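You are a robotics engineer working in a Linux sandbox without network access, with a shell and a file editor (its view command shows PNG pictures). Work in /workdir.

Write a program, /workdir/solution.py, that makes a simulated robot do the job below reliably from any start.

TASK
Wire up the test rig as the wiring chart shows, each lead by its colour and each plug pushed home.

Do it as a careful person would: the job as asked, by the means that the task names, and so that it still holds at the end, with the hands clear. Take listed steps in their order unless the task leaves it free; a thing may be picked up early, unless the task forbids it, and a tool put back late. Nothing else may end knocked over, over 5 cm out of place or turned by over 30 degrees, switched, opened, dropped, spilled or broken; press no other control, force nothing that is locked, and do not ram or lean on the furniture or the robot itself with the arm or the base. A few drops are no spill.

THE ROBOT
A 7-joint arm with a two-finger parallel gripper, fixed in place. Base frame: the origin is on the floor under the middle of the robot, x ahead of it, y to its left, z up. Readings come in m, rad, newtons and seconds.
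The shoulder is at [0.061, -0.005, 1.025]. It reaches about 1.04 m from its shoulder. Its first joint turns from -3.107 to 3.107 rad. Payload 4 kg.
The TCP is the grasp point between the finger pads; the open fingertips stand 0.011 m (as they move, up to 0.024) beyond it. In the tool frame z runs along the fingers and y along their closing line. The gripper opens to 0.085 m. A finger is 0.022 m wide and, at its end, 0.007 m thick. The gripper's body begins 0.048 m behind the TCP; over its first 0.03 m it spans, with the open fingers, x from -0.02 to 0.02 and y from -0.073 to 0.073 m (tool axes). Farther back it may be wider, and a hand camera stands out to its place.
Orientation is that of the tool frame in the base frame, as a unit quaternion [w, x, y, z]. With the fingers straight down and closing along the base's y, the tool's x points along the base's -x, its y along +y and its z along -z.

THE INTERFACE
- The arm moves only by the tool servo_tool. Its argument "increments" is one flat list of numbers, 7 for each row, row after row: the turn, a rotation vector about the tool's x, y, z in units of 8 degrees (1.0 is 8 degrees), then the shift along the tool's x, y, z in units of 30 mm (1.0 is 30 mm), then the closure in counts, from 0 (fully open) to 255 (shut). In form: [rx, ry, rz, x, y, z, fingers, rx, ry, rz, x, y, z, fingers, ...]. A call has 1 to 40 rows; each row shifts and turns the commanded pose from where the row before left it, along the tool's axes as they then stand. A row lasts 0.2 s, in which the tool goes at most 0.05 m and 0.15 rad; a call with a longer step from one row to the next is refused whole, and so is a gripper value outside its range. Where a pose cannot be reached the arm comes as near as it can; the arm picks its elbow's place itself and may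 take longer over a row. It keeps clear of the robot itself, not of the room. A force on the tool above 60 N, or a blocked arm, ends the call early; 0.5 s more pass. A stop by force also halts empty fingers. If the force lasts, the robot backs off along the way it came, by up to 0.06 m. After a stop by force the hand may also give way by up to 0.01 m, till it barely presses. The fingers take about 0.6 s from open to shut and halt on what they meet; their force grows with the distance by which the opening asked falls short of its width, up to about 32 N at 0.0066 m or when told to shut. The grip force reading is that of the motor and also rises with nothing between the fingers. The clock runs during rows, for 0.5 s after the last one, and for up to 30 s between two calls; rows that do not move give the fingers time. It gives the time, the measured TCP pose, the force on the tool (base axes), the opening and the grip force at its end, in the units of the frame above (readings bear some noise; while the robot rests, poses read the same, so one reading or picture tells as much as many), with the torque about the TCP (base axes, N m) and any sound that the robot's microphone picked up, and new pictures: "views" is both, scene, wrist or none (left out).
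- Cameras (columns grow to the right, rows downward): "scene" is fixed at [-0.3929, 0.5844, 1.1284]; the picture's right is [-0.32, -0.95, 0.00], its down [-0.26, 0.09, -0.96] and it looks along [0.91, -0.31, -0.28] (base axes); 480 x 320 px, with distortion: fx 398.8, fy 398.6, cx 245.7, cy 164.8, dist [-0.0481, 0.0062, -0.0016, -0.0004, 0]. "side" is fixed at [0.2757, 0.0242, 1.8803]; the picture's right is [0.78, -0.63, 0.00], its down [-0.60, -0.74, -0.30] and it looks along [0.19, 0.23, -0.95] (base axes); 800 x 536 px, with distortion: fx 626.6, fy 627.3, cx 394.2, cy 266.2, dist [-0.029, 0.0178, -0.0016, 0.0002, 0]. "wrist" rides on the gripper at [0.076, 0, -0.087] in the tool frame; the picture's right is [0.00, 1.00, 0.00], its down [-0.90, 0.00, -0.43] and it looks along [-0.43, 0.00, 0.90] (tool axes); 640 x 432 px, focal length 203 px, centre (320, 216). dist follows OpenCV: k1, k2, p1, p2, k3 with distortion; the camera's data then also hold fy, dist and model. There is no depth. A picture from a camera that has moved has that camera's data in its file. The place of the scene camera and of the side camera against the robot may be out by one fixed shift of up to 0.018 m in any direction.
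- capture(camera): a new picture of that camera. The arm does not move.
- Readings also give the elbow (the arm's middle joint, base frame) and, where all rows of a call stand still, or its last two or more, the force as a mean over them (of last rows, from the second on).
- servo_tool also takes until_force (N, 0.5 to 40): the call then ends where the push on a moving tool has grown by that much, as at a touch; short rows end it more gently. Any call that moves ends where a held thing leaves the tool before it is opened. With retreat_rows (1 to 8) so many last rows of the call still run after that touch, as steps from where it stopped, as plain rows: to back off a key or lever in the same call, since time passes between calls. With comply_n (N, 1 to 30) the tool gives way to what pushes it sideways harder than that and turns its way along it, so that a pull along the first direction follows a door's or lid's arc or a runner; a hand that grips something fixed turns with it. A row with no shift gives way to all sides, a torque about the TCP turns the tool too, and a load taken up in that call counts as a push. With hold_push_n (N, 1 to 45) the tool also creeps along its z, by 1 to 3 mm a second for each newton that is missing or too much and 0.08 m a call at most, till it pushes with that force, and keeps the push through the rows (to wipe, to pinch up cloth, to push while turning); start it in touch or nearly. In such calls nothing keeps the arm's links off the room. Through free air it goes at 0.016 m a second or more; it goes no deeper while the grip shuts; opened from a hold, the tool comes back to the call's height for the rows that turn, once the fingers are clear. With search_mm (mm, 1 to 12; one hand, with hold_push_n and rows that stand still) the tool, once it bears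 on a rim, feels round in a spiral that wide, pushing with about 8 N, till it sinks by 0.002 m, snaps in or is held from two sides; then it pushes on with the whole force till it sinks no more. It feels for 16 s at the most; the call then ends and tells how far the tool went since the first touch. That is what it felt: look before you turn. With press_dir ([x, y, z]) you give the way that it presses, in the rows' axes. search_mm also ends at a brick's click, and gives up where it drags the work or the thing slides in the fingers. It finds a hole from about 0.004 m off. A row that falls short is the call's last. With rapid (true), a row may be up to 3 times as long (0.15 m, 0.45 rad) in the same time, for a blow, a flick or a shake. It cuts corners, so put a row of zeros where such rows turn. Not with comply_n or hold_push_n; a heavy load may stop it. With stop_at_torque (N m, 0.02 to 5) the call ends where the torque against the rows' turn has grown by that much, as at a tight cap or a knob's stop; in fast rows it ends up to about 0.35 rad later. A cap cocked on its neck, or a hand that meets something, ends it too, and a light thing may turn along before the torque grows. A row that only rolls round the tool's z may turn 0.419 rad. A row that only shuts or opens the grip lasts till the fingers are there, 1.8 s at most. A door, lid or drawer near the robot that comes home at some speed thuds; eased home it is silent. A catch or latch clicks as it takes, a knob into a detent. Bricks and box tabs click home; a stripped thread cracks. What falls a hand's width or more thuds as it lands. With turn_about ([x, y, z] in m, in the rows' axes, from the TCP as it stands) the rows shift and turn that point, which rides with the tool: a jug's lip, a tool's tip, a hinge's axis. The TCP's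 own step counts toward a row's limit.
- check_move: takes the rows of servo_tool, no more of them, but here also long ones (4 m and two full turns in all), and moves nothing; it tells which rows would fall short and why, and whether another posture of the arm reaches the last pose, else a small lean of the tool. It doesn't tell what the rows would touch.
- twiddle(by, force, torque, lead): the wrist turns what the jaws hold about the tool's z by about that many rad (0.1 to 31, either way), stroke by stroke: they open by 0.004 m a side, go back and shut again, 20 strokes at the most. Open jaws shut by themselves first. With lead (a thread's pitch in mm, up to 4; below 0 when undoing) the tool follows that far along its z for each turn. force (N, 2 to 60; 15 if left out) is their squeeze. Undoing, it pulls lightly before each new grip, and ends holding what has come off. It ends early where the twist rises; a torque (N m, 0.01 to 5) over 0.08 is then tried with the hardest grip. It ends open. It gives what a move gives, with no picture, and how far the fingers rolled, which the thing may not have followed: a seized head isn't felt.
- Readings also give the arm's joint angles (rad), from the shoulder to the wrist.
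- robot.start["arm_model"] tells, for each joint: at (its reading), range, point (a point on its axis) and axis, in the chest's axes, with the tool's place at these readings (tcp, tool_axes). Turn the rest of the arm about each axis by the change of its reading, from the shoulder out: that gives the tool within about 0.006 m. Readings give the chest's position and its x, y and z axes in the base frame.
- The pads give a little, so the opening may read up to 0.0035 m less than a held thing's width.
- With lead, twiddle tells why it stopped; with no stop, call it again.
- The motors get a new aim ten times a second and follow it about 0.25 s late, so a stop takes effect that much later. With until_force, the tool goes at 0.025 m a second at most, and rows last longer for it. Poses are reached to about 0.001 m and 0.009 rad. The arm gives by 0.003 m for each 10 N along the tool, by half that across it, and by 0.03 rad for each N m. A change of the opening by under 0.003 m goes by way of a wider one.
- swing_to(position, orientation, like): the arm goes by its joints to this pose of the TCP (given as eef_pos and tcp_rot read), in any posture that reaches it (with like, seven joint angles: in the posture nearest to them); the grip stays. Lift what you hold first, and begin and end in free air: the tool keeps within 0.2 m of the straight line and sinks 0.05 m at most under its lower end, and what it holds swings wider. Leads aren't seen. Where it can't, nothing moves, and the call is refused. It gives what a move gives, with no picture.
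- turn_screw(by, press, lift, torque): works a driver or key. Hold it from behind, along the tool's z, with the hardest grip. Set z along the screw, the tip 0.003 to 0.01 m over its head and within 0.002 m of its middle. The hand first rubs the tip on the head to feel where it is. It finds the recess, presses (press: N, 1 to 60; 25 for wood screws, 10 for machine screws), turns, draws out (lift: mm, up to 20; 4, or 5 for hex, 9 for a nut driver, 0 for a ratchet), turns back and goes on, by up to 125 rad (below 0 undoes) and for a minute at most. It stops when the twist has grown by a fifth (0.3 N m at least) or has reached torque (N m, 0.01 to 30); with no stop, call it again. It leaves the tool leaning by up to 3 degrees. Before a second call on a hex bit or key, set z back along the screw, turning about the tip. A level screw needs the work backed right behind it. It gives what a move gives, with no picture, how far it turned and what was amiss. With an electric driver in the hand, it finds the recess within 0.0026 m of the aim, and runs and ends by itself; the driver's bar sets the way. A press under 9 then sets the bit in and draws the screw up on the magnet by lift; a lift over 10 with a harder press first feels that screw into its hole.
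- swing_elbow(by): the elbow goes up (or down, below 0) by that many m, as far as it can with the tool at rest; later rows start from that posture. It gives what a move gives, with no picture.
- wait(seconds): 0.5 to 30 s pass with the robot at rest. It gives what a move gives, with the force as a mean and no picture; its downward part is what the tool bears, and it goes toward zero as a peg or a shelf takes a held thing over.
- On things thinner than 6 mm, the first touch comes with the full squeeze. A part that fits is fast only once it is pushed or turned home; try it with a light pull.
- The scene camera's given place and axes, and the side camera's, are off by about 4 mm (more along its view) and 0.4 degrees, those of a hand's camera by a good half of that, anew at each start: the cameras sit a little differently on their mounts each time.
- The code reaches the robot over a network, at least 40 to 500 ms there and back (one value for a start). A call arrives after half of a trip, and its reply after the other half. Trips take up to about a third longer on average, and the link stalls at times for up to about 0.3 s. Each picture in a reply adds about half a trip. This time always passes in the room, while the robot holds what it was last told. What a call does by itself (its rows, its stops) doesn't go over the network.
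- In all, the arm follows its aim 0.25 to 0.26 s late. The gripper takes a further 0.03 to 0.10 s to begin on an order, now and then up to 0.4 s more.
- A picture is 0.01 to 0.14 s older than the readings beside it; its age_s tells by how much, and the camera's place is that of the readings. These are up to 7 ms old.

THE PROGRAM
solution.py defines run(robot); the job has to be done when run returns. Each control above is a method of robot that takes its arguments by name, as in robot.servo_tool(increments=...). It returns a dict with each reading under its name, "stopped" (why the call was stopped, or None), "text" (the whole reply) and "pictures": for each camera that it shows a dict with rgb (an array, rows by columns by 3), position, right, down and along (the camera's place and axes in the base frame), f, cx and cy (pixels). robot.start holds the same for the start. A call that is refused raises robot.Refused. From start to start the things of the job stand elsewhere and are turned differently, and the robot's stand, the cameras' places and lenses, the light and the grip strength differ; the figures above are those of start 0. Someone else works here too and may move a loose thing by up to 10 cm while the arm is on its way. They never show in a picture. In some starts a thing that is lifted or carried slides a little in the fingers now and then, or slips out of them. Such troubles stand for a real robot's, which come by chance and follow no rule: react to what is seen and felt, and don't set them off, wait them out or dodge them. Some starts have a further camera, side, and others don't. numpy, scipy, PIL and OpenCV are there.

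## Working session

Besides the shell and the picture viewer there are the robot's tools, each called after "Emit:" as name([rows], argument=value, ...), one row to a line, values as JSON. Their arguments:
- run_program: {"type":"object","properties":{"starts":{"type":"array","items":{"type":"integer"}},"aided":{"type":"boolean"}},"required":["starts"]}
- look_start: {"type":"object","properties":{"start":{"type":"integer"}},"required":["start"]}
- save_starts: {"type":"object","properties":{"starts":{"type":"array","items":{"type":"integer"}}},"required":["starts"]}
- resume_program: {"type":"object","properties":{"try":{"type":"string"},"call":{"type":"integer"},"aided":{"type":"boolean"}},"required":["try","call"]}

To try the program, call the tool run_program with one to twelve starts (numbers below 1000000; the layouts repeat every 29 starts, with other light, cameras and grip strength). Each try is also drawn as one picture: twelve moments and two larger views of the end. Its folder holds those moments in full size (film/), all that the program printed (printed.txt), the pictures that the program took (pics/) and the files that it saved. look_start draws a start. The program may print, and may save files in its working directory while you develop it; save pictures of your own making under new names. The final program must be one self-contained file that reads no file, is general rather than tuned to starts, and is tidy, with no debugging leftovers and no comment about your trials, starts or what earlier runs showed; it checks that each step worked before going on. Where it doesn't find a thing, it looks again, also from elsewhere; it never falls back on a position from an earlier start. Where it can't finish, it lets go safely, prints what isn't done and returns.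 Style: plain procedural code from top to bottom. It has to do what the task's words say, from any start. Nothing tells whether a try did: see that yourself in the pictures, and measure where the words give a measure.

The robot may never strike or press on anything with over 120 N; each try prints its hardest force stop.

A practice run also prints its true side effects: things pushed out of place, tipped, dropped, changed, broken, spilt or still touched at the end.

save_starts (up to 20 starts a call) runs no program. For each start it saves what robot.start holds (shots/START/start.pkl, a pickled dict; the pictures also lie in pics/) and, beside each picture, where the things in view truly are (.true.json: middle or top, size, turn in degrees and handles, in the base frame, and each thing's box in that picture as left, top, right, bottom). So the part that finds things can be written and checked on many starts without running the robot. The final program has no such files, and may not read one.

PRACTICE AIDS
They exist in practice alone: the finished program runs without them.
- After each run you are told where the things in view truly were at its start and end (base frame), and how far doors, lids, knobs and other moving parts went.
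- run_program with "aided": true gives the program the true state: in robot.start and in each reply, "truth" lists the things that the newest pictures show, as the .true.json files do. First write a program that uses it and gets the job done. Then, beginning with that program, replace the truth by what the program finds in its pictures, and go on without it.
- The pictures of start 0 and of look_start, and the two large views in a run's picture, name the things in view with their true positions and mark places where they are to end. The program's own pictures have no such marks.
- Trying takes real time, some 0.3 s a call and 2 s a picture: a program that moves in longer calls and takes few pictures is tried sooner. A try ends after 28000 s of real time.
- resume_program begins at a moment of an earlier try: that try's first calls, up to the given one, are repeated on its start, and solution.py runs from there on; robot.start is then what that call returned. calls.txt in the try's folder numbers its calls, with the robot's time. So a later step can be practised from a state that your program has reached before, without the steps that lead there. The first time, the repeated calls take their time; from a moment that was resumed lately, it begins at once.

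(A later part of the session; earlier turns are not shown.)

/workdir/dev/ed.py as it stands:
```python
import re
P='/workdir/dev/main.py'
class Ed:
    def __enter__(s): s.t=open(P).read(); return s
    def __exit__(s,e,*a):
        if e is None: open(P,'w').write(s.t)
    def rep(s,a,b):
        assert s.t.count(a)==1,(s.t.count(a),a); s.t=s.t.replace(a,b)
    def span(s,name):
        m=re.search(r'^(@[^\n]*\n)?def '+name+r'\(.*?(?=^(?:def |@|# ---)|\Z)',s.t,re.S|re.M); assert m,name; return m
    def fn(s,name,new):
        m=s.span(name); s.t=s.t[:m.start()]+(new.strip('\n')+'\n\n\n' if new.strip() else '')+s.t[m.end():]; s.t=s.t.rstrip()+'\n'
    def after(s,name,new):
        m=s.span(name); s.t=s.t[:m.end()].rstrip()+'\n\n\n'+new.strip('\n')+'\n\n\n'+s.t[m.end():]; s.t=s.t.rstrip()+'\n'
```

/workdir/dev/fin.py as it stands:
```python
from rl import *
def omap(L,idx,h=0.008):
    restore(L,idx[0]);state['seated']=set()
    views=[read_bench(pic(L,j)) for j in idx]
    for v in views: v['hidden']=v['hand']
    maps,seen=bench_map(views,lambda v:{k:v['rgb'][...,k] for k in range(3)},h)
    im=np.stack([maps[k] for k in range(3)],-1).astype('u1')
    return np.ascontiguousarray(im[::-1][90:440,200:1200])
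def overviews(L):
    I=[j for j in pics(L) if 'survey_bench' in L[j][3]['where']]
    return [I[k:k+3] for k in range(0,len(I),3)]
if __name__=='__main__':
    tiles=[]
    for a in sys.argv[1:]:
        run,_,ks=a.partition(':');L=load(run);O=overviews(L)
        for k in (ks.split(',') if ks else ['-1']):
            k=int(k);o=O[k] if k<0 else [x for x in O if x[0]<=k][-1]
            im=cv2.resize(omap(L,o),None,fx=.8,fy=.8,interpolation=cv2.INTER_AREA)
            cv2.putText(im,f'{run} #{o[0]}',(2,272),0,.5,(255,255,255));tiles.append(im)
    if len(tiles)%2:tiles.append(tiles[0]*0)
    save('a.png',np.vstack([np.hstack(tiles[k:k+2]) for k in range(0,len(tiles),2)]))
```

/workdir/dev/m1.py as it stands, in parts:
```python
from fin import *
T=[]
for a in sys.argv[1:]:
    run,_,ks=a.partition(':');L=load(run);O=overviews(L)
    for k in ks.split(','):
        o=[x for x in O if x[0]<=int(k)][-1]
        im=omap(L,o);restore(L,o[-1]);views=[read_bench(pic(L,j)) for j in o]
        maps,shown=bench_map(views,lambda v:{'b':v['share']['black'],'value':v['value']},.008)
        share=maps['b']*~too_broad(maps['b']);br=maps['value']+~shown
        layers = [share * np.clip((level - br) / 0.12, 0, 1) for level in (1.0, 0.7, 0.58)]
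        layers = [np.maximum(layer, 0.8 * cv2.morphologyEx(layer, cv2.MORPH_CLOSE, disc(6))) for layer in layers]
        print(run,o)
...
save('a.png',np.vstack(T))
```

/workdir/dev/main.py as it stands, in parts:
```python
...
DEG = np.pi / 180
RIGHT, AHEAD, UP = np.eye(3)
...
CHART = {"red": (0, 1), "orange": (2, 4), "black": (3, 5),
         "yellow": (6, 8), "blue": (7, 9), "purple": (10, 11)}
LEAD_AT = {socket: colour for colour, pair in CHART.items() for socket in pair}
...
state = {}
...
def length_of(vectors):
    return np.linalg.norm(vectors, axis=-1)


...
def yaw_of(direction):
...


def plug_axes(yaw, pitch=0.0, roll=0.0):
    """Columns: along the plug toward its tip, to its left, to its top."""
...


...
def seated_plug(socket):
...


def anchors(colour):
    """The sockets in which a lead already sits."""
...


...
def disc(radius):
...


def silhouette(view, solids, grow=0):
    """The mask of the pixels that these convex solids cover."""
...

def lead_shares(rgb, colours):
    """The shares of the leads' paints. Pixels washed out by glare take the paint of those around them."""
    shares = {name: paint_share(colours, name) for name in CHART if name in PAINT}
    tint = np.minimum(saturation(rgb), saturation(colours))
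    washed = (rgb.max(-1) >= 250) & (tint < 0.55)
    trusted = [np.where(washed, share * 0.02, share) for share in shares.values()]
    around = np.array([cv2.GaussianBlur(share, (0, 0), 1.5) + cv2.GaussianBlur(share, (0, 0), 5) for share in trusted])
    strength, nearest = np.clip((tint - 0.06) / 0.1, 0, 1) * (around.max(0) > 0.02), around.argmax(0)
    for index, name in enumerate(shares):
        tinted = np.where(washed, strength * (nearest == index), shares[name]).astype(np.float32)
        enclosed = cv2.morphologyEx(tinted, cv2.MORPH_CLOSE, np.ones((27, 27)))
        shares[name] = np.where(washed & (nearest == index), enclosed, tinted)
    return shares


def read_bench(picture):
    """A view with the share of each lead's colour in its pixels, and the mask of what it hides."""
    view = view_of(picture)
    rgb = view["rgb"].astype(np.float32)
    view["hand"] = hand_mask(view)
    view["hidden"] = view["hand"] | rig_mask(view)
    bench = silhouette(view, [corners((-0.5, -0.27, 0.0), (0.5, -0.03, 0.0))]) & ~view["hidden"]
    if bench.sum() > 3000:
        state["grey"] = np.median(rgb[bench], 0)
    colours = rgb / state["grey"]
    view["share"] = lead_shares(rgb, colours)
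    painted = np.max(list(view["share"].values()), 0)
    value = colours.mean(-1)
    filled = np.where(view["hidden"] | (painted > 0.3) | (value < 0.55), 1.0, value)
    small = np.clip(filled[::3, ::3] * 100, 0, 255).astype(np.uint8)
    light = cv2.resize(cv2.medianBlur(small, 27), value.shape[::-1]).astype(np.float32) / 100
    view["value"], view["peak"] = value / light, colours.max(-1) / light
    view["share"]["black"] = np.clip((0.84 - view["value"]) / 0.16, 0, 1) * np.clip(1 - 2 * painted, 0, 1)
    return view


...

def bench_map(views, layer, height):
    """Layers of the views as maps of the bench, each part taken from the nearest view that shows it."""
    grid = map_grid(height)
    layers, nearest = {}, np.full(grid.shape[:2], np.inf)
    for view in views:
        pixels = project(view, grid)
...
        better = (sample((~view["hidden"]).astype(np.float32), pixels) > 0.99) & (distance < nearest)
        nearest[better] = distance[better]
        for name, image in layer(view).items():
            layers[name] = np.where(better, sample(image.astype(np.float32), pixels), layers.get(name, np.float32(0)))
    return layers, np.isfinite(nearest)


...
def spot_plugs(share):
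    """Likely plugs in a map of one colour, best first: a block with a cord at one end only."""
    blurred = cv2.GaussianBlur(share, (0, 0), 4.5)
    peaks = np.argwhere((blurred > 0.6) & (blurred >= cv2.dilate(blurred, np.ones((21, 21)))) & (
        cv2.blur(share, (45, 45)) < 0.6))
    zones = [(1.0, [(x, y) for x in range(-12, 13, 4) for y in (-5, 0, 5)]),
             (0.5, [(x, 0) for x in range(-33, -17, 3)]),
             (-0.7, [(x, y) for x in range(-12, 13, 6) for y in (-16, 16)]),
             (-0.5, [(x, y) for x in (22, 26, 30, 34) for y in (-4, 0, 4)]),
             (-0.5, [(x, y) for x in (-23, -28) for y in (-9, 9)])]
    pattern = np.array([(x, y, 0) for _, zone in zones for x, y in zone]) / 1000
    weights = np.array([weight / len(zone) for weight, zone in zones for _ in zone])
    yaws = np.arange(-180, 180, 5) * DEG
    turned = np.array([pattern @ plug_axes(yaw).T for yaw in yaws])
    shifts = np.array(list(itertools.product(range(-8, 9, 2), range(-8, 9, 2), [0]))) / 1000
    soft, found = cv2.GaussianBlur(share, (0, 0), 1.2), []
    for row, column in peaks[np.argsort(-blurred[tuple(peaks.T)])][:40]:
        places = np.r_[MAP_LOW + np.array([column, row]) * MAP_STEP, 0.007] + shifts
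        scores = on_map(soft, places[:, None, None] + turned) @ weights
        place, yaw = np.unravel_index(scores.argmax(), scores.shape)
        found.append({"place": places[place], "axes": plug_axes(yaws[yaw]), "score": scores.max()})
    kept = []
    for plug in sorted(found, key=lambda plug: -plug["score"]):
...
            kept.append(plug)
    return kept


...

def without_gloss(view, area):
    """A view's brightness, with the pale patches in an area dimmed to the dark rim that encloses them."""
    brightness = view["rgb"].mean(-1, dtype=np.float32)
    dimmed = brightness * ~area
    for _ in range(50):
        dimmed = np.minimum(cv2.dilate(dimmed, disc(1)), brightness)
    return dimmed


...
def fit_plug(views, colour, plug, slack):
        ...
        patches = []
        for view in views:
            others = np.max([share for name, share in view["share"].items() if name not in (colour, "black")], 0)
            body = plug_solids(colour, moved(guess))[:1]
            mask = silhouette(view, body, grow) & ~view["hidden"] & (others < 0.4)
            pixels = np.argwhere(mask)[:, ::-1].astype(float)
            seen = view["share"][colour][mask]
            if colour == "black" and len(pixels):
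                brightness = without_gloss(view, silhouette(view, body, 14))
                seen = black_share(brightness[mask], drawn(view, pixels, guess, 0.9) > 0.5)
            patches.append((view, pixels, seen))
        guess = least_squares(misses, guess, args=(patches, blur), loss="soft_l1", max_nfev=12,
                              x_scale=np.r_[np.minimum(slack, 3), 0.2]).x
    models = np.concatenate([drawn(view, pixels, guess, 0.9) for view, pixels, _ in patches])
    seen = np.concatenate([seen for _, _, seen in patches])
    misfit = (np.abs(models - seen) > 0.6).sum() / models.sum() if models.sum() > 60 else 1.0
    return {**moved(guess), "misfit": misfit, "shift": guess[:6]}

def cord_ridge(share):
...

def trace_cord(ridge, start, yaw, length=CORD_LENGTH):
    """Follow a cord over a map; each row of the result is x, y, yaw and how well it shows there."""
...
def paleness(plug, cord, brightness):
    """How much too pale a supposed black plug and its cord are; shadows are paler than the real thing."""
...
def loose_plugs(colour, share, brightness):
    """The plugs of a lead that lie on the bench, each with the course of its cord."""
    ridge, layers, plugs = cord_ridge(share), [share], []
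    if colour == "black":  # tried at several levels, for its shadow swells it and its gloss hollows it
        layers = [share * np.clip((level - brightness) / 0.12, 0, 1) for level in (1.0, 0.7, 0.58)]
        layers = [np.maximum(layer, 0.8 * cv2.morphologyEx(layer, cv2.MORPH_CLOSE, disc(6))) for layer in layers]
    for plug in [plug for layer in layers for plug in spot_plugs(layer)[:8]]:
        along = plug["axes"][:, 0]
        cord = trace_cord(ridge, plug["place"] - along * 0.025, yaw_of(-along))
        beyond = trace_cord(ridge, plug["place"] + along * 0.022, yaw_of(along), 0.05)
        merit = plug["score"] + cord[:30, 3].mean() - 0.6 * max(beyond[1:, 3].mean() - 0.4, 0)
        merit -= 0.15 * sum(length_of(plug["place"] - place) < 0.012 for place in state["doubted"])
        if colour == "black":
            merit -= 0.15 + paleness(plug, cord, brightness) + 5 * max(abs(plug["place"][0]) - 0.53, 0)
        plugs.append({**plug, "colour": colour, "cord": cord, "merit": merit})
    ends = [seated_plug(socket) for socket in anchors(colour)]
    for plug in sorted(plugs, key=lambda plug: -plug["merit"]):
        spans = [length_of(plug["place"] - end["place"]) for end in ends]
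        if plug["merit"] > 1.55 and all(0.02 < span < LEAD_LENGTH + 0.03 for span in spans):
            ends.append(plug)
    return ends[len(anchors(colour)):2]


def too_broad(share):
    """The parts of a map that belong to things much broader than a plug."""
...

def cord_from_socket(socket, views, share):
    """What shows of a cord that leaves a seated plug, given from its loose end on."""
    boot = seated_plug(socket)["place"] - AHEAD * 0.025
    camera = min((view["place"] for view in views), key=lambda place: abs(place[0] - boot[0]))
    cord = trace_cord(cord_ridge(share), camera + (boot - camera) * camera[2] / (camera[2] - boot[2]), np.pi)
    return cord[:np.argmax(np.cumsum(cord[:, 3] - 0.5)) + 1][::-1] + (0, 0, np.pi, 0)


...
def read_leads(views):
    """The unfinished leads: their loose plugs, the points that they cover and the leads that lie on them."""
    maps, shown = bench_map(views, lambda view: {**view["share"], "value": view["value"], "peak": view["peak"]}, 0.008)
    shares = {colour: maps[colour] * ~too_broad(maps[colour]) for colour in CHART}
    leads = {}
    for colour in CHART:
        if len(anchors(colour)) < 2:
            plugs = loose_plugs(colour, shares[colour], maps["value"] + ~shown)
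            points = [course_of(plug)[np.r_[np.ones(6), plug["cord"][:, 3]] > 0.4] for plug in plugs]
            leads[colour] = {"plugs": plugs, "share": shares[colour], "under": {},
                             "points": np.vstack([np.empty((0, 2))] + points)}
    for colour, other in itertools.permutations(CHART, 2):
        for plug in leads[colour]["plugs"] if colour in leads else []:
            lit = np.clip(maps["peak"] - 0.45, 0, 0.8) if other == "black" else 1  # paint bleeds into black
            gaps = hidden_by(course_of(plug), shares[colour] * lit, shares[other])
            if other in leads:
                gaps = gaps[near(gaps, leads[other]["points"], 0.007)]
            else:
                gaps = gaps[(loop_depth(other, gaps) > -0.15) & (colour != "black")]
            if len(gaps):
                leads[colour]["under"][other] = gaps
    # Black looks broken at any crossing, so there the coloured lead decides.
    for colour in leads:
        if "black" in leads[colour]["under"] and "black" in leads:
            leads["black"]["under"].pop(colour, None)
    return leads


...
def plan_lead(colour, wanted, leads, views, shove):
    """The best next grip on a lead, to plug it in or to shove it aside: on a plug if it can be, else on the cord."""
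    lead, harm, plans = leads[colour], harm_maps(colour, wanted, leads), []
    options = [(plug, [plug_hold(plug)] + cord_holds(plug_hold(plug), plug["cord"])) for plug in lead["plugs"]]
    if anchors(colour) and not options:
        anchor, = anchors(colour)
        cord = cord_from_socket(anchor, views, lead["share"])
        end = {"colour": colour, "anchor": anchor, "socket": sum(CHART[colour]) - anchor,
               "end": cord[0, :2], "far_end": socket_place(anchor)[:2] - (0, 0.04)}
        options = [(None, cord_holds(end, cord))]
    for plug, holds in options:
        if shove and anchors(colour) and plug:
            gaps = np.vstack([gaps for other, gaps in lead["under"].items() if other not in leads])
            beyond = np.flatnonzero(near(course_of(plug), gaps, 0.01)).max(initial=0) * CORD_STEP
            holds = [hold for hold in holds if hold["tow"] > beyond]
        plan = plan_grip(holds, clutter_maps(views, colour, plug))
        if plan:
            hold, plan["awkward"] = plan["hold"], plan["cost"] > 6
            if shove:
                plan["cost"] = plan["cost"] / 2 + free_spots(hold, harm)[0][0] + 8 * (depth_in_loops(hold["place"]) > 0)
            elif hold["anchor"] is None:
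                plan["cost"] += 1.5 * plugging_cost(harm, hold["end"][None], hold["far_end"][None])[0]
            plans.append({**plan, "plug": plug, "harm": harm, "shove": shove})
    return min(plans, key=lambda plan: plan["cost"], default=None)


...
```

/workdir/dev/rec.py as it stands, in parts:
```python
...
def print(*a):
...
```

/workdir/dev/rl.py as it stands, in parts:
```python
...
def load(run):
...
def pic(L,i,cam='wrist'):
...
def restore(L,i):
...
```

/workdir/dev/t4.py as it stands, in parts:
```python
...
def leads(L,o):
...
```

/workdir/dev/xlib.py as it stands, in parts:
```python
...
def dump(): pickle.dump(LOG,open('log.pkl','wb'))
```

View /workdir/v/a.png

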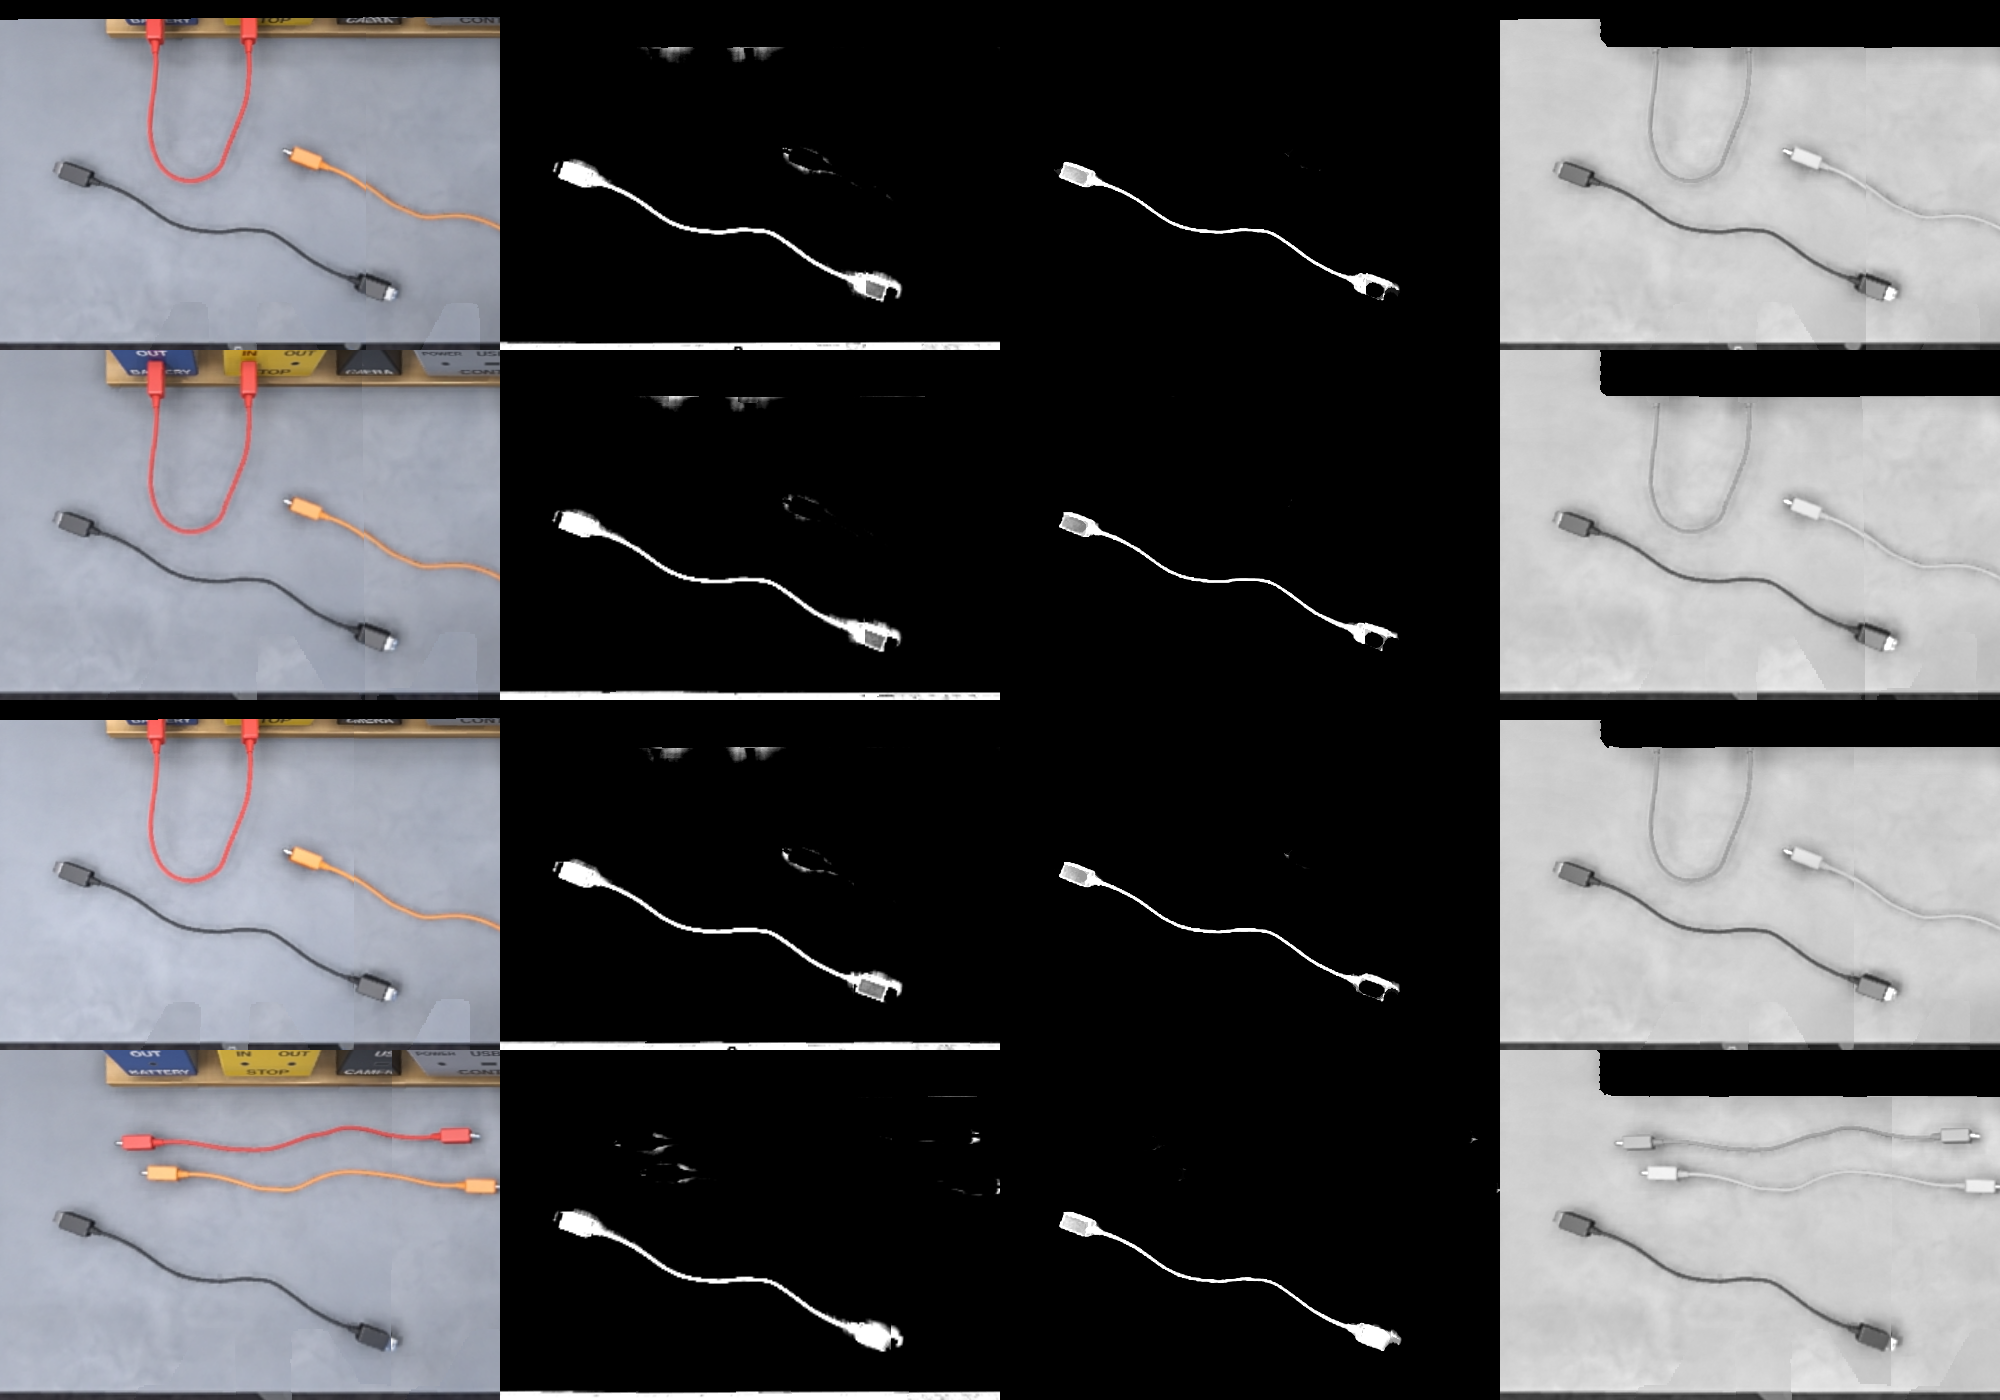

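```bash
cd /workdir/dev; cat > m2.py <<'EOF'
"""black plug detection over recorded surveys; usage: m2.py tag globs.. ; saves /tmp/m2_tag.pkl"""
import os
os.environ['OMP_NUM_THREADS']=os.environ['OPENBLAS_NUM_THREADS']='1'
from fin import *
import glob
from multiprocessing import Pool
cv2.setNumThreads(1)
def job(run):
    L=load(run);out={}
    O=[o for o in overviews(L) if len(o)==3 and not {3,5}<=L[o[-1]][3]['seated']]
    for n,o in enumerate(O):
        if run!='021_start307' and n%2 and n<len(O)-3: continue
        restore(L,o[-1]);state['doubted']=[];views=[read_bench(pic(L,j)) for j in o]
        maps,shown=bench_map(views,lambda v:{'b':v['share']['black'],'value':v['value']},.008)
        P=loose_plugs('black',maps['b']*~too_broad(maps['b']),maps['value']+~shown)
        out[run,o[0]]=(2-len(anchors('black')),[(p['place'][:2],yaw_of(p['axes'][:,0]),p['merit']) for p in P])
    return out
if __name__=='__main__':
    R={}
    for d in Pool(2).map(job,[p.split('/')[-1] for g in sys.argv[2:] for p in sorted(glob.glob('../runs/'+g))],1): R.update(d)
    pickle.dump(R,open(f'/tmp/m2_{sys.argv[1]}.pkl','wb'))
    miss=[k for k,(n,P) in R.items() if len(P)<n]
    print(len(R),'surveys; missing',len(miss),[(r[:3]+r[9:],i) for r,i in miss]);print('merit pct',np.percentile([p[2] for n,P in R.values() for p in P],[0,1,5,25,50]))
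EOF
time python3 m2.py old '017_*' '019_*' '021_*'
```

```text
314 surveys; missing 26 [('021307', 39), ('021307', 64), ('021307', 67), ('021307', 108), ('021307', 112), ('021307', 136), ('021307', 161), ('021307', 189), ('021307', 193), ('021307', 212), ('021307', 237), ('021307', 262), ('021307', 265), ('021307', 268), ('021307', 294), ('021307', 298), ('021307', 301), ('021307', 324), ('021307', 328), ('021307', 331), ('021307', 354), ('021307', 357), ('021307', 360), ('021307', 370), ('021307', 374), ('021307', 377)]
merit pct [1.705 1.836 1.925 2.141 2.227]
real	3m25.661s
user	6m32.344s
sys	0m5.984s
```

```bash
cd /workdir/dev; python3 - <<'EOF'
from ed import *
with Ed() as e:
    e.fn('without_gloss','')
    e.after('lead_shares','''def without_gloss(brightness, marks):
    """Brightness with its pale patches dimmed to the dark rim that parts them from all brighter marks."""
    for _ in range(50):
        marks = np.minimum(cv2.dilate(marks, disc(1)), brightness)
    return marks
''')
    e.rep('''                brightness = without_gloss(view, silhouette(view, body, 14))
''','''                brightness = view["rgb"].mean(-1, dtype=np.float32)
                brightness = without_gloss(brightness, brightness * ~silhouette(view, body, 14))
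''')
    e.rep('''    view["value"], view["peak"] = value / light, colours.max(-1) / light
''','''    value = without_gloss(value, cv2.erode(value, np.ones((15, 15))))
    view["value"], view["peak"] = value / light, colours.max(-1) / light
''')
EOF
python3 m1.py 021_start307:262,268 019_start294:208,242; time python3 m2.py new '017_*' '019_*' '021_*'
cat > m3.py <<'EOF'
import pickle,sys,numpy as np
A,B=[pickle.load(open(f'/tmp/m2_{t}.pkl','rb')) for t in sys.argv[1:3]]
D=[]
for k in A:
    for p in B[k][1]:
        d=[(np.linalg.norm(p[0]-q[0]),abs((p[1]-q[1]+np.pi)%(2*np.pi)-np.pi),(p[0]-q[0])@(-np.sin(q[1]),np.cos(q[1]))) for q in A[k][1]]
        if d and min(d)[0]<.012 and min(d)[1]<.6: D.append(min(d))
        else: print(k,p[0].round(3),round(p[1],2),round(p[2],2),[(q[0].round(3).tolist(),round(q[1],2)) for q in A[k][1]])
print(np.percentile(D,[5,50,95],axis=0).round(4))
EOF
python3 m3.py old new
```

```text
021_start307 [262, 263, 264]
[([-0.426, -0.144], 1.42), ([-0.135, -0.255], 1.16), ([0.238, -0.026], 1.13), ([0.042, -0.025], 1.03), ([0.564, -0.178], 1.02), ([0.503, -0.169], 1.0), ([0.067, -0.026], 0.94), ([-0.53, -0.04], 0.92)]
[([-0.421, -0.146], 1.39), ([-0.142, -0.253], 1.08), ([-0.528, -0.035], 0.86)]
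[([-0.144, -0.252], 0.96), ([-0.414, -0.146], 0.73)]
  -> [([-0.426, -0.144], 2.27)]
021_start307 [268, 269, 270]
[([-0.424, -0.144], 1.41), ([-0.135, -0.256], 1.28), ([0.241, -0.026], 1.13), ([0.041, -0.024], 1.04), ([0.504, -0.169], 1.0), ([0.563, -0.179], 0.97), ([0.066, -0.026], 0.97), ([-0.529, -0.036], 0.92)]
[([-0.424, -0.144], 1.42), ([-0.148, -0.251], 0.9), ([-0.53, -0.036], 0.85)]
[([-0.414, -0.146], 0.72)]
  -> [([-0.424, -0.144], 2.27)]
019_start294 [206, 207, 208]
[([-0.241, -0.183], 1.36), ([0.238, -0.025], 1.13), ([0.502, -0.168], 1.11), ([0.563, -0.176], 1.1), ([-0.527, -0.033], 0.94), ([-0.008, -0.032], 0.83), ([0.623, -0.186], 0.81)]
[([-0.236, -0.184], 0.79), ([-0.524, -0.031], 0.75)]
[]
  -> [([-0.241, -0.183], 2.19)]
019_start294 [239, 240, 241]
[([-0.181, -0.214], 1.35), ([0.563, -0.176], 1.14), ([0.239, -0.025], 1.13), ([0.501, -0.168], 1.11), ([-0.136, -0.207], 1.07), ([0.623, -0.186], 0.97), ([-0.529, -0.038], 0.94), ([-0.008, -0.031], 0.89)]
[([-0.181, -0.212], 1.41), ([-0.531, -0.04], 0.81)]
[]
  -> [([-0.181, -0.212], 2.25)]
314 surveys; missing 28 [('019291', 37), ('019291', 103), ('019296', 127), ('021307', 14), ('021307', 39), ('021307', 64), ('021307', 67), ('021307', 108), ('021307', 112), ('021307', 136), ('021307', 161), ('021307', 189), ('021307', 212), ('021307', 237), ('021307', 262), ('021307', 268), ('021307', 294), ('021307', 298), ('021307', 301), ('021307', 324), ('021307', 328), ('021307', 331), ('021307', 354), ('021307', 357), ('021307', 360), ('021307', 370), ('021307', 374), ('021307', 377)]
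merit pct [1.614 1.676 1.947 2.183 2.243]
('019_start298', 216) [-0.17  -0.134] -1.57 1.89 [([-0.478, -0.231], np.float64(1.92)), ([-0.183, -0.133], np.float64(-1.22))]
('021_start301', 278) [-0.119 -0.274] -2.01 1.96 [([-0.426, -0.198], np.float64(1.4)), ([-0.104, -0.271], np.float64(-1.48))]
('021_start307', 193) [-0.132 -0.255] -1.92 1.98 [([-0.424, -0.144], np.float64(1.22))]
('021_start307', 265) [-0.131 -0.255] -1.92 2.09 [([-0.424, -0.143], np.float64(1.22))]
[[ 0.      0.     -0.0032]
 [ 0.001   0.      0.    ]
 [ 0.0045  0.0873  0.002 ]]
real	3m30.650s
user	6m46.156s
sys	0m6.177s
```

```bash
cd /workdir/dev; python3 - <<'EOF'
import shutil
shutil.copy('main_v7.py','main.py')
EOF
cat > m4.py <<'EOF'
from fin import *
for a in sys.argv[1:]:
    run,_,ks=a.partition(':');L=load(run);O=overviews(L)
    for k in ks.split(','):
        o=[x for x in O if x[0]<=int(k)][-1]
        restore(L,o[-1]);views=[read_bench(pic(L,j)) for j in o]
        maps,shown=bench_map(views,lambda v:{'b':v['share']['black'],'value':v['value']},.008)
        share=maps['b']*~too_broad(maps['b']);br=maps['value']+~shown;ridge=cord_ridge(share)
        layers = [share * np.clip((level - br) / 0.12, 0, 1) for level in (1.0, 0.7, 0.58)]
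        layers = [np.maximum(layer, 0.8 * cv2.morphologyEx(layer, cv2.MORPH_CLOSE, disc(6))) for layer in layers]
        print(run,o)
        for l in layers:
          for plug in spot_plugs(l)[:8]:
            if length_of(plug['place'][:2]-(-.13,-.255))<.03:
              for s in(1,-1):
                along = plug["axes"][:, 0]*s
                cord = trace_cord(ridge, plug["place"] - along * 0.025, yaw_of(-along))
                beyond = trace_cord(ridge, plug["place"] + along * 0.022, yaw_of(along), 0.05)
                print(s,plug['place'],round(yaw_of(along)/DEG),np.array([plug['score'],cord[:30,3].mean(),beyond[1:,3].mean(),paleness(plug,cord,br)]))
EOF
python3 m4.py 021_start307:39,64,262,268
```

```text
021_start307 [39, 40, 41]
1 [-0.136 -0.255  0.007] 90 [1.147 0.434 0.735 0.641]
-1 [-0.136 -0.255  0.007] -90 [1.147 0.93  0.492 0.   ]
1 [-0.141 -0.253  0.007] 90 [1.046 0.468 0.75  0.608]
-1 [-0.141 -0.253  0.007] -90 [1.046 0.9   0.604 0.   ]
1 [-0.145 -0.252  0.007] 90 [0.916 0.452 0.617 0.664]
-1 [-0.145 -0.252  0.007] -90 [0.916 0.899 0.609 0.   ]
021_start307 [64, 65, 66]
1 [-0.135 -0.255  0.007] 90 [1.143 0.457 0.745 0.614]
-1 [-0.135 -0.255  0.007] -90 [1.143 0.906 0.516 0.   ]
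1 [-0.141 -0.253  0.007] 90 [1.081 0.49  0.736 0.605]
-1 [-0.141 -0.253  0.007] -90 [1.081 0.898 0.523 0.   ]
1 [-0.146 -0.252  0.007] 90 [0.937 0.522 0.625 0.542]
-1 [-0.146 -0.252  0.007] -90 [0.937 0.891 0.548 0.   ]
021_start307 [262, 263, 264]
1 [-0.136 -0.255  0.007] 90 [1.074 0.1   0.725 1.335]
-1 [-0.136 -0.255  0.007] -90 [1.074 0.927 0.313 0.   ]
1 [-0.142 -0.253  0.007] 90 [1.069 0.133 0.658 1.333]
-1 [-0.142 -0.253  0.007] -90 [1.069 0.908 0.462 0.   ]
1 [-0.145 -0.252  0.007] 90 [0.949 0.163 0.619 0.342]
-1 [-0.145 -0.252  0.007] -90 [0.949 0.898 0.547 0.   ]
021_start307 [268, 269, 270]
1 [-0.135 -0.255  0.007] 90 [1.057 0.099 0.744 1.307]
-1 [-0.135 -0.255  0.007] -90 [1.057 0.9   0.25  0.   ]
1 [-0.147 -0.252  0.007] 90 [0.882 0.167 0.613 1.332]
-1 [-0.147 -0.252  0.007] -90 [0.882 0.895 0.598 0.   ]
```

```bash
cd /workdir/dev; python3 - <<'EOF'
s=open('m2.py').read()
s=s.replace('''        maps,shown=bench_map(views,lambda v:{'b':v['share']['black'],'value':v['value']},.008)
        P=loose_plugs('black',maps['b']*~too_broad(maps['b']),maps['value']+~shown)
        out[run,o[0]]=(2-len(anchors('black')),[(p['place'][:2],yaw_of(p['axes'][:,0]),p['merit']) for p in P])
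''','''        maps,shown=bench_map(views,lambda v:{**v['share'],'value':v['value']},.008)
        for c in CHART:
            if len(anchors(c))==2: continue
            P=loose_plugs(c,maps[c]*~too_broad(maps[c]),maps['value']+~shown)
            out[run,(o[0],c)]=(2-len(anchors(c)),[(p['place'][:2],yaw_of(p['axes'][:,0]),p['merit']) for p in P])
''').replace("not {3,5}<=L[o[-1]][3]['seated']","len(L[o[-1]][3]['seated'])<12")
open('m2.py','w').write(s)
EOF
(python3 m2.py old '015_start207' '016_start247' '017_*' '019_*' '021_*' > /tmp/m2_old.txt 2>&1); cut -c1-1500 /tmp/m2_old.txt
```

```text
1400 surveys; missing 31 [('015207', (673, 'black')), ('015207', (770, 'black')), ('016247', (304, 'black')), ('016247', (319, 'black')), ('016247', (325, 'black')), ('021307', (39, 'black')), ('021307', (64, 'black')), ('021307', (67, 'black')), ('021307', (108, 'black')), ('021307', (112, 'black')), ('021307', (136, 'black')), ('021307', (161, 'black')), ('021307', (189, 'black')), ('021307', (193, 'black')), ('021307', (212, 'black')), ('021307', (237, 'black')), ('021307', (262, 'black')), ('021307', (265, 'black')), ('021307', (268, 'black')), ('021307', (294, 'black')), ('021307', (298, 'black')), ('021307', (301, 'black')), ('021307', (324, 'black')), ('021307', (328, 'black')), ('021307', (331, 'black')), ('021307', (354, 'black')), ('021307', (357, 'black')), ('021307', (360, 'black')), ('021307', (370, 'black')), ('021307', (374, 'black')), ('021307', (377, 'black'))]
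merit pct [1.67  1.888 2.105 2.31  2.437]
```

```bash
cd /workdir/dev; python3 - <<'EOF'
from ed import *
with Ed() as e:
    e.rep('''        place, yaw = np.unravel_index(scores.argmax(), scores.shape)
        found.append({"place": places[place], "axes": plug_axes(yaws[yaw]), "score": scores.max()})
''','''        for _ in range(2):  # the best fit, and the best one that points the other way
            place, yaw = np.unravel_index(scores.argmax(), scores.shape)
            found.append({"place": places[place], "axes": plug_axes(yaws[yaw]), "score": scores.max()})
            scores[:, np.cos(yaws - yaws[yaw]) > -0.7] = 0
''')
    e.rep('''        if plug["score"] > 0.7 and all(length_of(plug["place"] - other["place"]) > 0.016 for other in kept):
            kept.append(plug)
''','''        alike = [other for other in kept if other["axes"][:, 0] @ plug["axes"][:, 0] > -0.5]
        if plug["score"] > 0.7 and all(length_of(plug["place"] - other["place"]) > 0.016 for other in alike):
            kept.append(plug)
''')
    e.rep('spot_plugs(layer)[:8]','spot_plugs(layer)[:12]')
    e.rep('''def bench_map(views, layer, height):
    """Layers of the views as maps of the bench, each part taken from the nearest view that shows it."""''','''def bench_map(views, layer, height, favourite=None):
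    """Layers of the views as maps of the bench, each part from the favourite or else the nearest view showing it."""''')
    e.rep('''        distance = length_of(grid - view["place"].astype(np.float32))
''','''        distance = length_of(grid - view["place"].astype(np.float32)) * (view is not favourite)
''')
    e.fn('cord_from_socket','''def cord_from_socket(socket, views):
    """What shows of a cord that leaves a seated plug, given from its loose end on."""
    boot = seated_plug(socket)["place"] - AHEAD * 0.025
    nearest = min(views, key=lambda view: abs(view["place"][0] - boot[0]))
    share = bench_map(views, lambda view: {"cord": view["share"][LEAD_AT[socket]]}, 0.008, nearest)[0]["cord"]
    camera = nearest["place"]
    start = camera + (boot - camera) * camera[2] / (camera[2] - boot[2])
    cord = trace_cord(cord_ridge(share * ~too_broad(share)), start, np.pi)
    return cord[:np.argmax(np.cumsum(cord[:, 3] - 0.5)) + 1][::-1] + (0, 0, np.pi, 0)
''')
    e.rep('cord_from_socket(anchor, views, lead["share"])','cord_from_socket(anchor, views)')
    e.rep('''            leads[colour] = {"plugs": plugs, "share": shares[colour], "under": {},
                             "points": np.vstack([np.empty((0, 2))] + points)}
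''','''            leads[colour] = {"plugs": plugs, "under": {}, "points": np.vstack([np.empty((0, 2))] + points)}
''')
EOF
grep -n '"share"\]' main.py | grep -v view; (python3 m2.py new '015_start207' '016_start247' '017_*' '019_*' '021_*' > /tmp/m2_new.txt 2>&1); cut -c1-1500 /tmp/m2_new.txt; python3 m3.py old new
```

```text
1400 surveys; missing 14 [('015207', (673, 'black')), ('015207', (770, 'black')), ('016247', (304, 'black')), ('016247', (319, 'black')), ('021307', (294, 'black')), ('021307', (301, 'black')), ('021307', (324, 'black')), ('021307', (328, 'black')), ('021307', (331, 'black')), ('021307', (354, 'black')), ('021307', (357, 'black')), ('021307', (370, 'black')), ('021307', (374, 'black')), ('021307', (377, 'black'))]
merit pct [1.67  1.875 2.077 2.305 2.437]
('016_start247', (325, 'black')) [-0.123 -0.172] -1.31 1.78 [([-0.437, -0.239], np.float64(1.57))]
('021_start307', (39, 'black')) [-0.126 -0.257] -1.92 1.91 [([-0.426, -0.143], np.float64(1.22))]
('021_start307', (64, 'black')) [-0.133 -0.255] -1.92 1.89 [([-0.425, -0.144], np.float64(1.22))]
('021_start307', (67, 'black')) [-0.151 -0.25 ] -2.01 1.71 [([-0.425, -0.143], np.float64(1.22))]
('021_start307', (108, 'black')) [-0.126 -0.257] -1.92 1.87 [([-0.424, -0.144], np.float64(1.22))]
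('021_start307', (112, 'black')) [-0.134 -0.255] -1.92 1.96 [([-0.425, -0.142], np.float64(1.22))]
('021_start307', (136, 'black')) [-0.124 -0.256] -1.83 1.87 [([-0.424, -0.144], np.float64(1.22))]
('021_start307', (161, 'black')) [-0.123 -0.256] -1.83 1.86 [([-0.424, -0.144], np.float64(1.22))]
('021_start307', (189, 'black')) [-0.123 -0.256] -1.83 1.83 [([-0.422, -0.143], np.float64(1.13))]
('021_start307', (193, 'black')) [-0.143 -0.253] -2.01 1.96 [([-0.424, -0.144], np.float64(1.22))]
('021_start307', (212, 'black')) [-0.127 -0.257] -1.92 1.92 [([-0.426, -0.143], np.float64(1.22))]
('021_start307', (237, 'black')) [-0.124 -0.255] -1.83 1.88 [([-0.424, -0.144], np.float64(1.22))]
('021_start307', (262, 'black')) [-0.124 -0.256] -1.83 1.89 [([-0.426, -0.144], np.float64(1.22))]
('021_start307', (265, 'black')) [-0.133 -0.254] -1.92 1.96 [([-0.424, -0.143], np.float64(1.22))]
('021_start307', (268, 'black')) [-0.125 -0.257] -1.92 1.86 [([-0.426, -0.142], np.float64(1.22))]
('021_start307', (298, 'black')) [-0.104 -0.253] 2.88 1.96 []
('021_start307', (360, 'black')) [-0.112 -0.266] 2.97 1.82 []
[[0. 0. 0.]
 [0. 0. 0.]
 [0. 0. 0.]]
```

```bash
cd /workdir/dev; python3 m1.py 021_start307:298,360,357 | cut -c1-250; cp /workdir/v/a.png /tmp/a1.png; python3 k5.py 021_start307:268,294,301,324,331,354,357,370,377 | cut -c1-230; python3 -c "
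import cv2,numpy as np
a=cv2.imread('/tmp/a1.png');b=cv2.imread('/workdir/v/a.png');b=np.pad(b,((0,0),(0,a.shape[1]-b.shape[1]),(0,0)));cv2.imwrite('/workdir/v/a.png',np.vstack([a,b]))"
```

```text
021_start307 [298, 299, 300]
[([-0.632, -0.042], 1.44), ([-0.104, -0.251], 1.22), ([-0.104, -0.253], 1.18), ([0.24, -0.025], 1.16), ([0.244, -0.027], 1.1), ([-0.63, -0.036], 1.04), ([0.563, -0.176], 1.0), ([0.263, -0.025], 0.96)]
[([-0.633, -0.041], 1.45), ([-0.105, -0.252], 1.07), ([-0.105, -0.26], 1.04), ([-0.633, -0.037], 0.96), ([-0.532, -0.047], 0.87), ([-0.528, -0.035], 0.85)]
[([-0.633, -0.042], 1.37), ([-0.633, -0.038], 0.87)]
  -> [([-0.104, -0.253], 1.96)]
021_start307 [360, 361, 362]
[([0.238, -0.025], 1.15), ([-0.106, -0.25], 1.13), ([0.242, -0.027], 1.11), ([-0.112, -0.266], 1.1), ([0.262, -0.025], 1.02), ([0.562, -0.177], 0.98), ([0.502, -0.169], 0.93), ([-0.531, -0.041], 0.91)]
[([-0.525, -0.031], 0.84), ([-0.533, -0.047], 0.83)]
[]
  -> [([-0.112, -0.266], 1.82)]
021_start307 [357, 358, 359]
[([0.241, -0.025], 1.15), ([0.243, -0.027], 1.11), ([0.265, -0.025], 0.98), ([0.562, -0.178], 0.92), ([-0.128, -0.026], 0.9), ([-0.528, -0.034], 0.89), ([-0.136, -0.024], 0.87), ([-0.528, -0.036], 0.87)]
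[([-0.525, -0.028], 0.83), ([-0.531, -0.044], 0.81)]
[]
  -> []
   plugging orange 0.909845348745859
021_start307 268 orange False ('orange', 2, array([-0.195, -0.13 ,  0.007]), 70, 0.0, {'flip': 0, 'tilt': 24, 'roll': 0, 'swivel': 0}, {'back': 0.0, 'gap': 0.007, 'lift': 0.0015, 'direct': 1.0, 'cost': 1.3648}) 2.6s
021_start307 294 black False ('black', 5, array([-0.103, -0.265,  0.002]), 172, 0.037, {'flip': 0, 'tilt': 13, 'roll': 0, 'swivel': 0}, {'back': 0.0, 'gap': 0.007, 'lift': 0.0015, 'direct': 0.0, 'cost': 12.6943}) 1.9s
021_start307 301 black False ('black', 5, array([-0.103, -0.266,  0.002]), -180, 0.037, {'flip': 180, 'tilt': 0, 'roll': 0, 'swivel': 0}, {'back': 0.0, 'gap': 0.007, 'lift': 0.0015, 'direct': 0.0, 'cost': 13.1943}) 1.8s
021_start307 324 orange False ('orange', 4, array([-0.008, -0.218,  0.007]), -115, 0.0, {'flip': 0, 'tilt': 24, 'roll': 0, 'swivel': 0}, {'back': 0.0, 'gap': 0.007, 'lift': 0.0015, 'direct': 1.0, 'cost': 0.0}) 1.7s
021_start307 331 orange False ('orange', 4, array([-0.006, -0.219,  0.007]), -115, 0.0, {'flip': 0, 'tilt': 24, 'roll': 0, 'swivel': 0}, {'back': 0.0, 'gap': 0.007, 'lift': 0.0015, 'direct': 1.0, 'cost': 0.0}) 1.9s
021_start307 354 black False ('black', 5, array([-0.112, -0.267,  0.002]), -180, 0.037, {'flip': 180, 'tilt': 0, 'roll': 0, 'swivel': 0}, {'back': 0.0, 'gap': 0.007, 'lift': 0.0015, 'direct': 0.0, 'cost': 13.1943}) 2.0s
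021_start307 357 black False ('black', 5, array([-0.113, -0.277,  0.002]), -180, 0.037, {'flip': 180, 'tilt': 0, 'roll': 0, 'swivel': 0}, {'back': 0.0, 'gap': 0.007, 'lift': 0.0015, 'direct': 0.0, 'cost': 13.1943}) 1.9s
021_start307 370 black False ('black', 5, array([-0.112, -0.277,  0.002]), -172, 0.037, {'flip': 180, 'tilt': 0, 'roll': 0, 'swivel': 0}, {'back': 0.0, 'gap': 0.007, 'lift': 0.0015, 'direct': 0.0, 'cost': 13.1943}) 2.0s
021_start307 377 black False ('black', 5, array([-0.113, -0.27 ,  0.002]), 172, 0.037, {'flip': 0, 'tilt': 13, 'roll': 0, 'swivel': 0}, {'back': 0.0, 'gap': 0.007, 'lift': 0.0015, 'direct': 0.0, 'cost': 12.6943}) 2.0s
```

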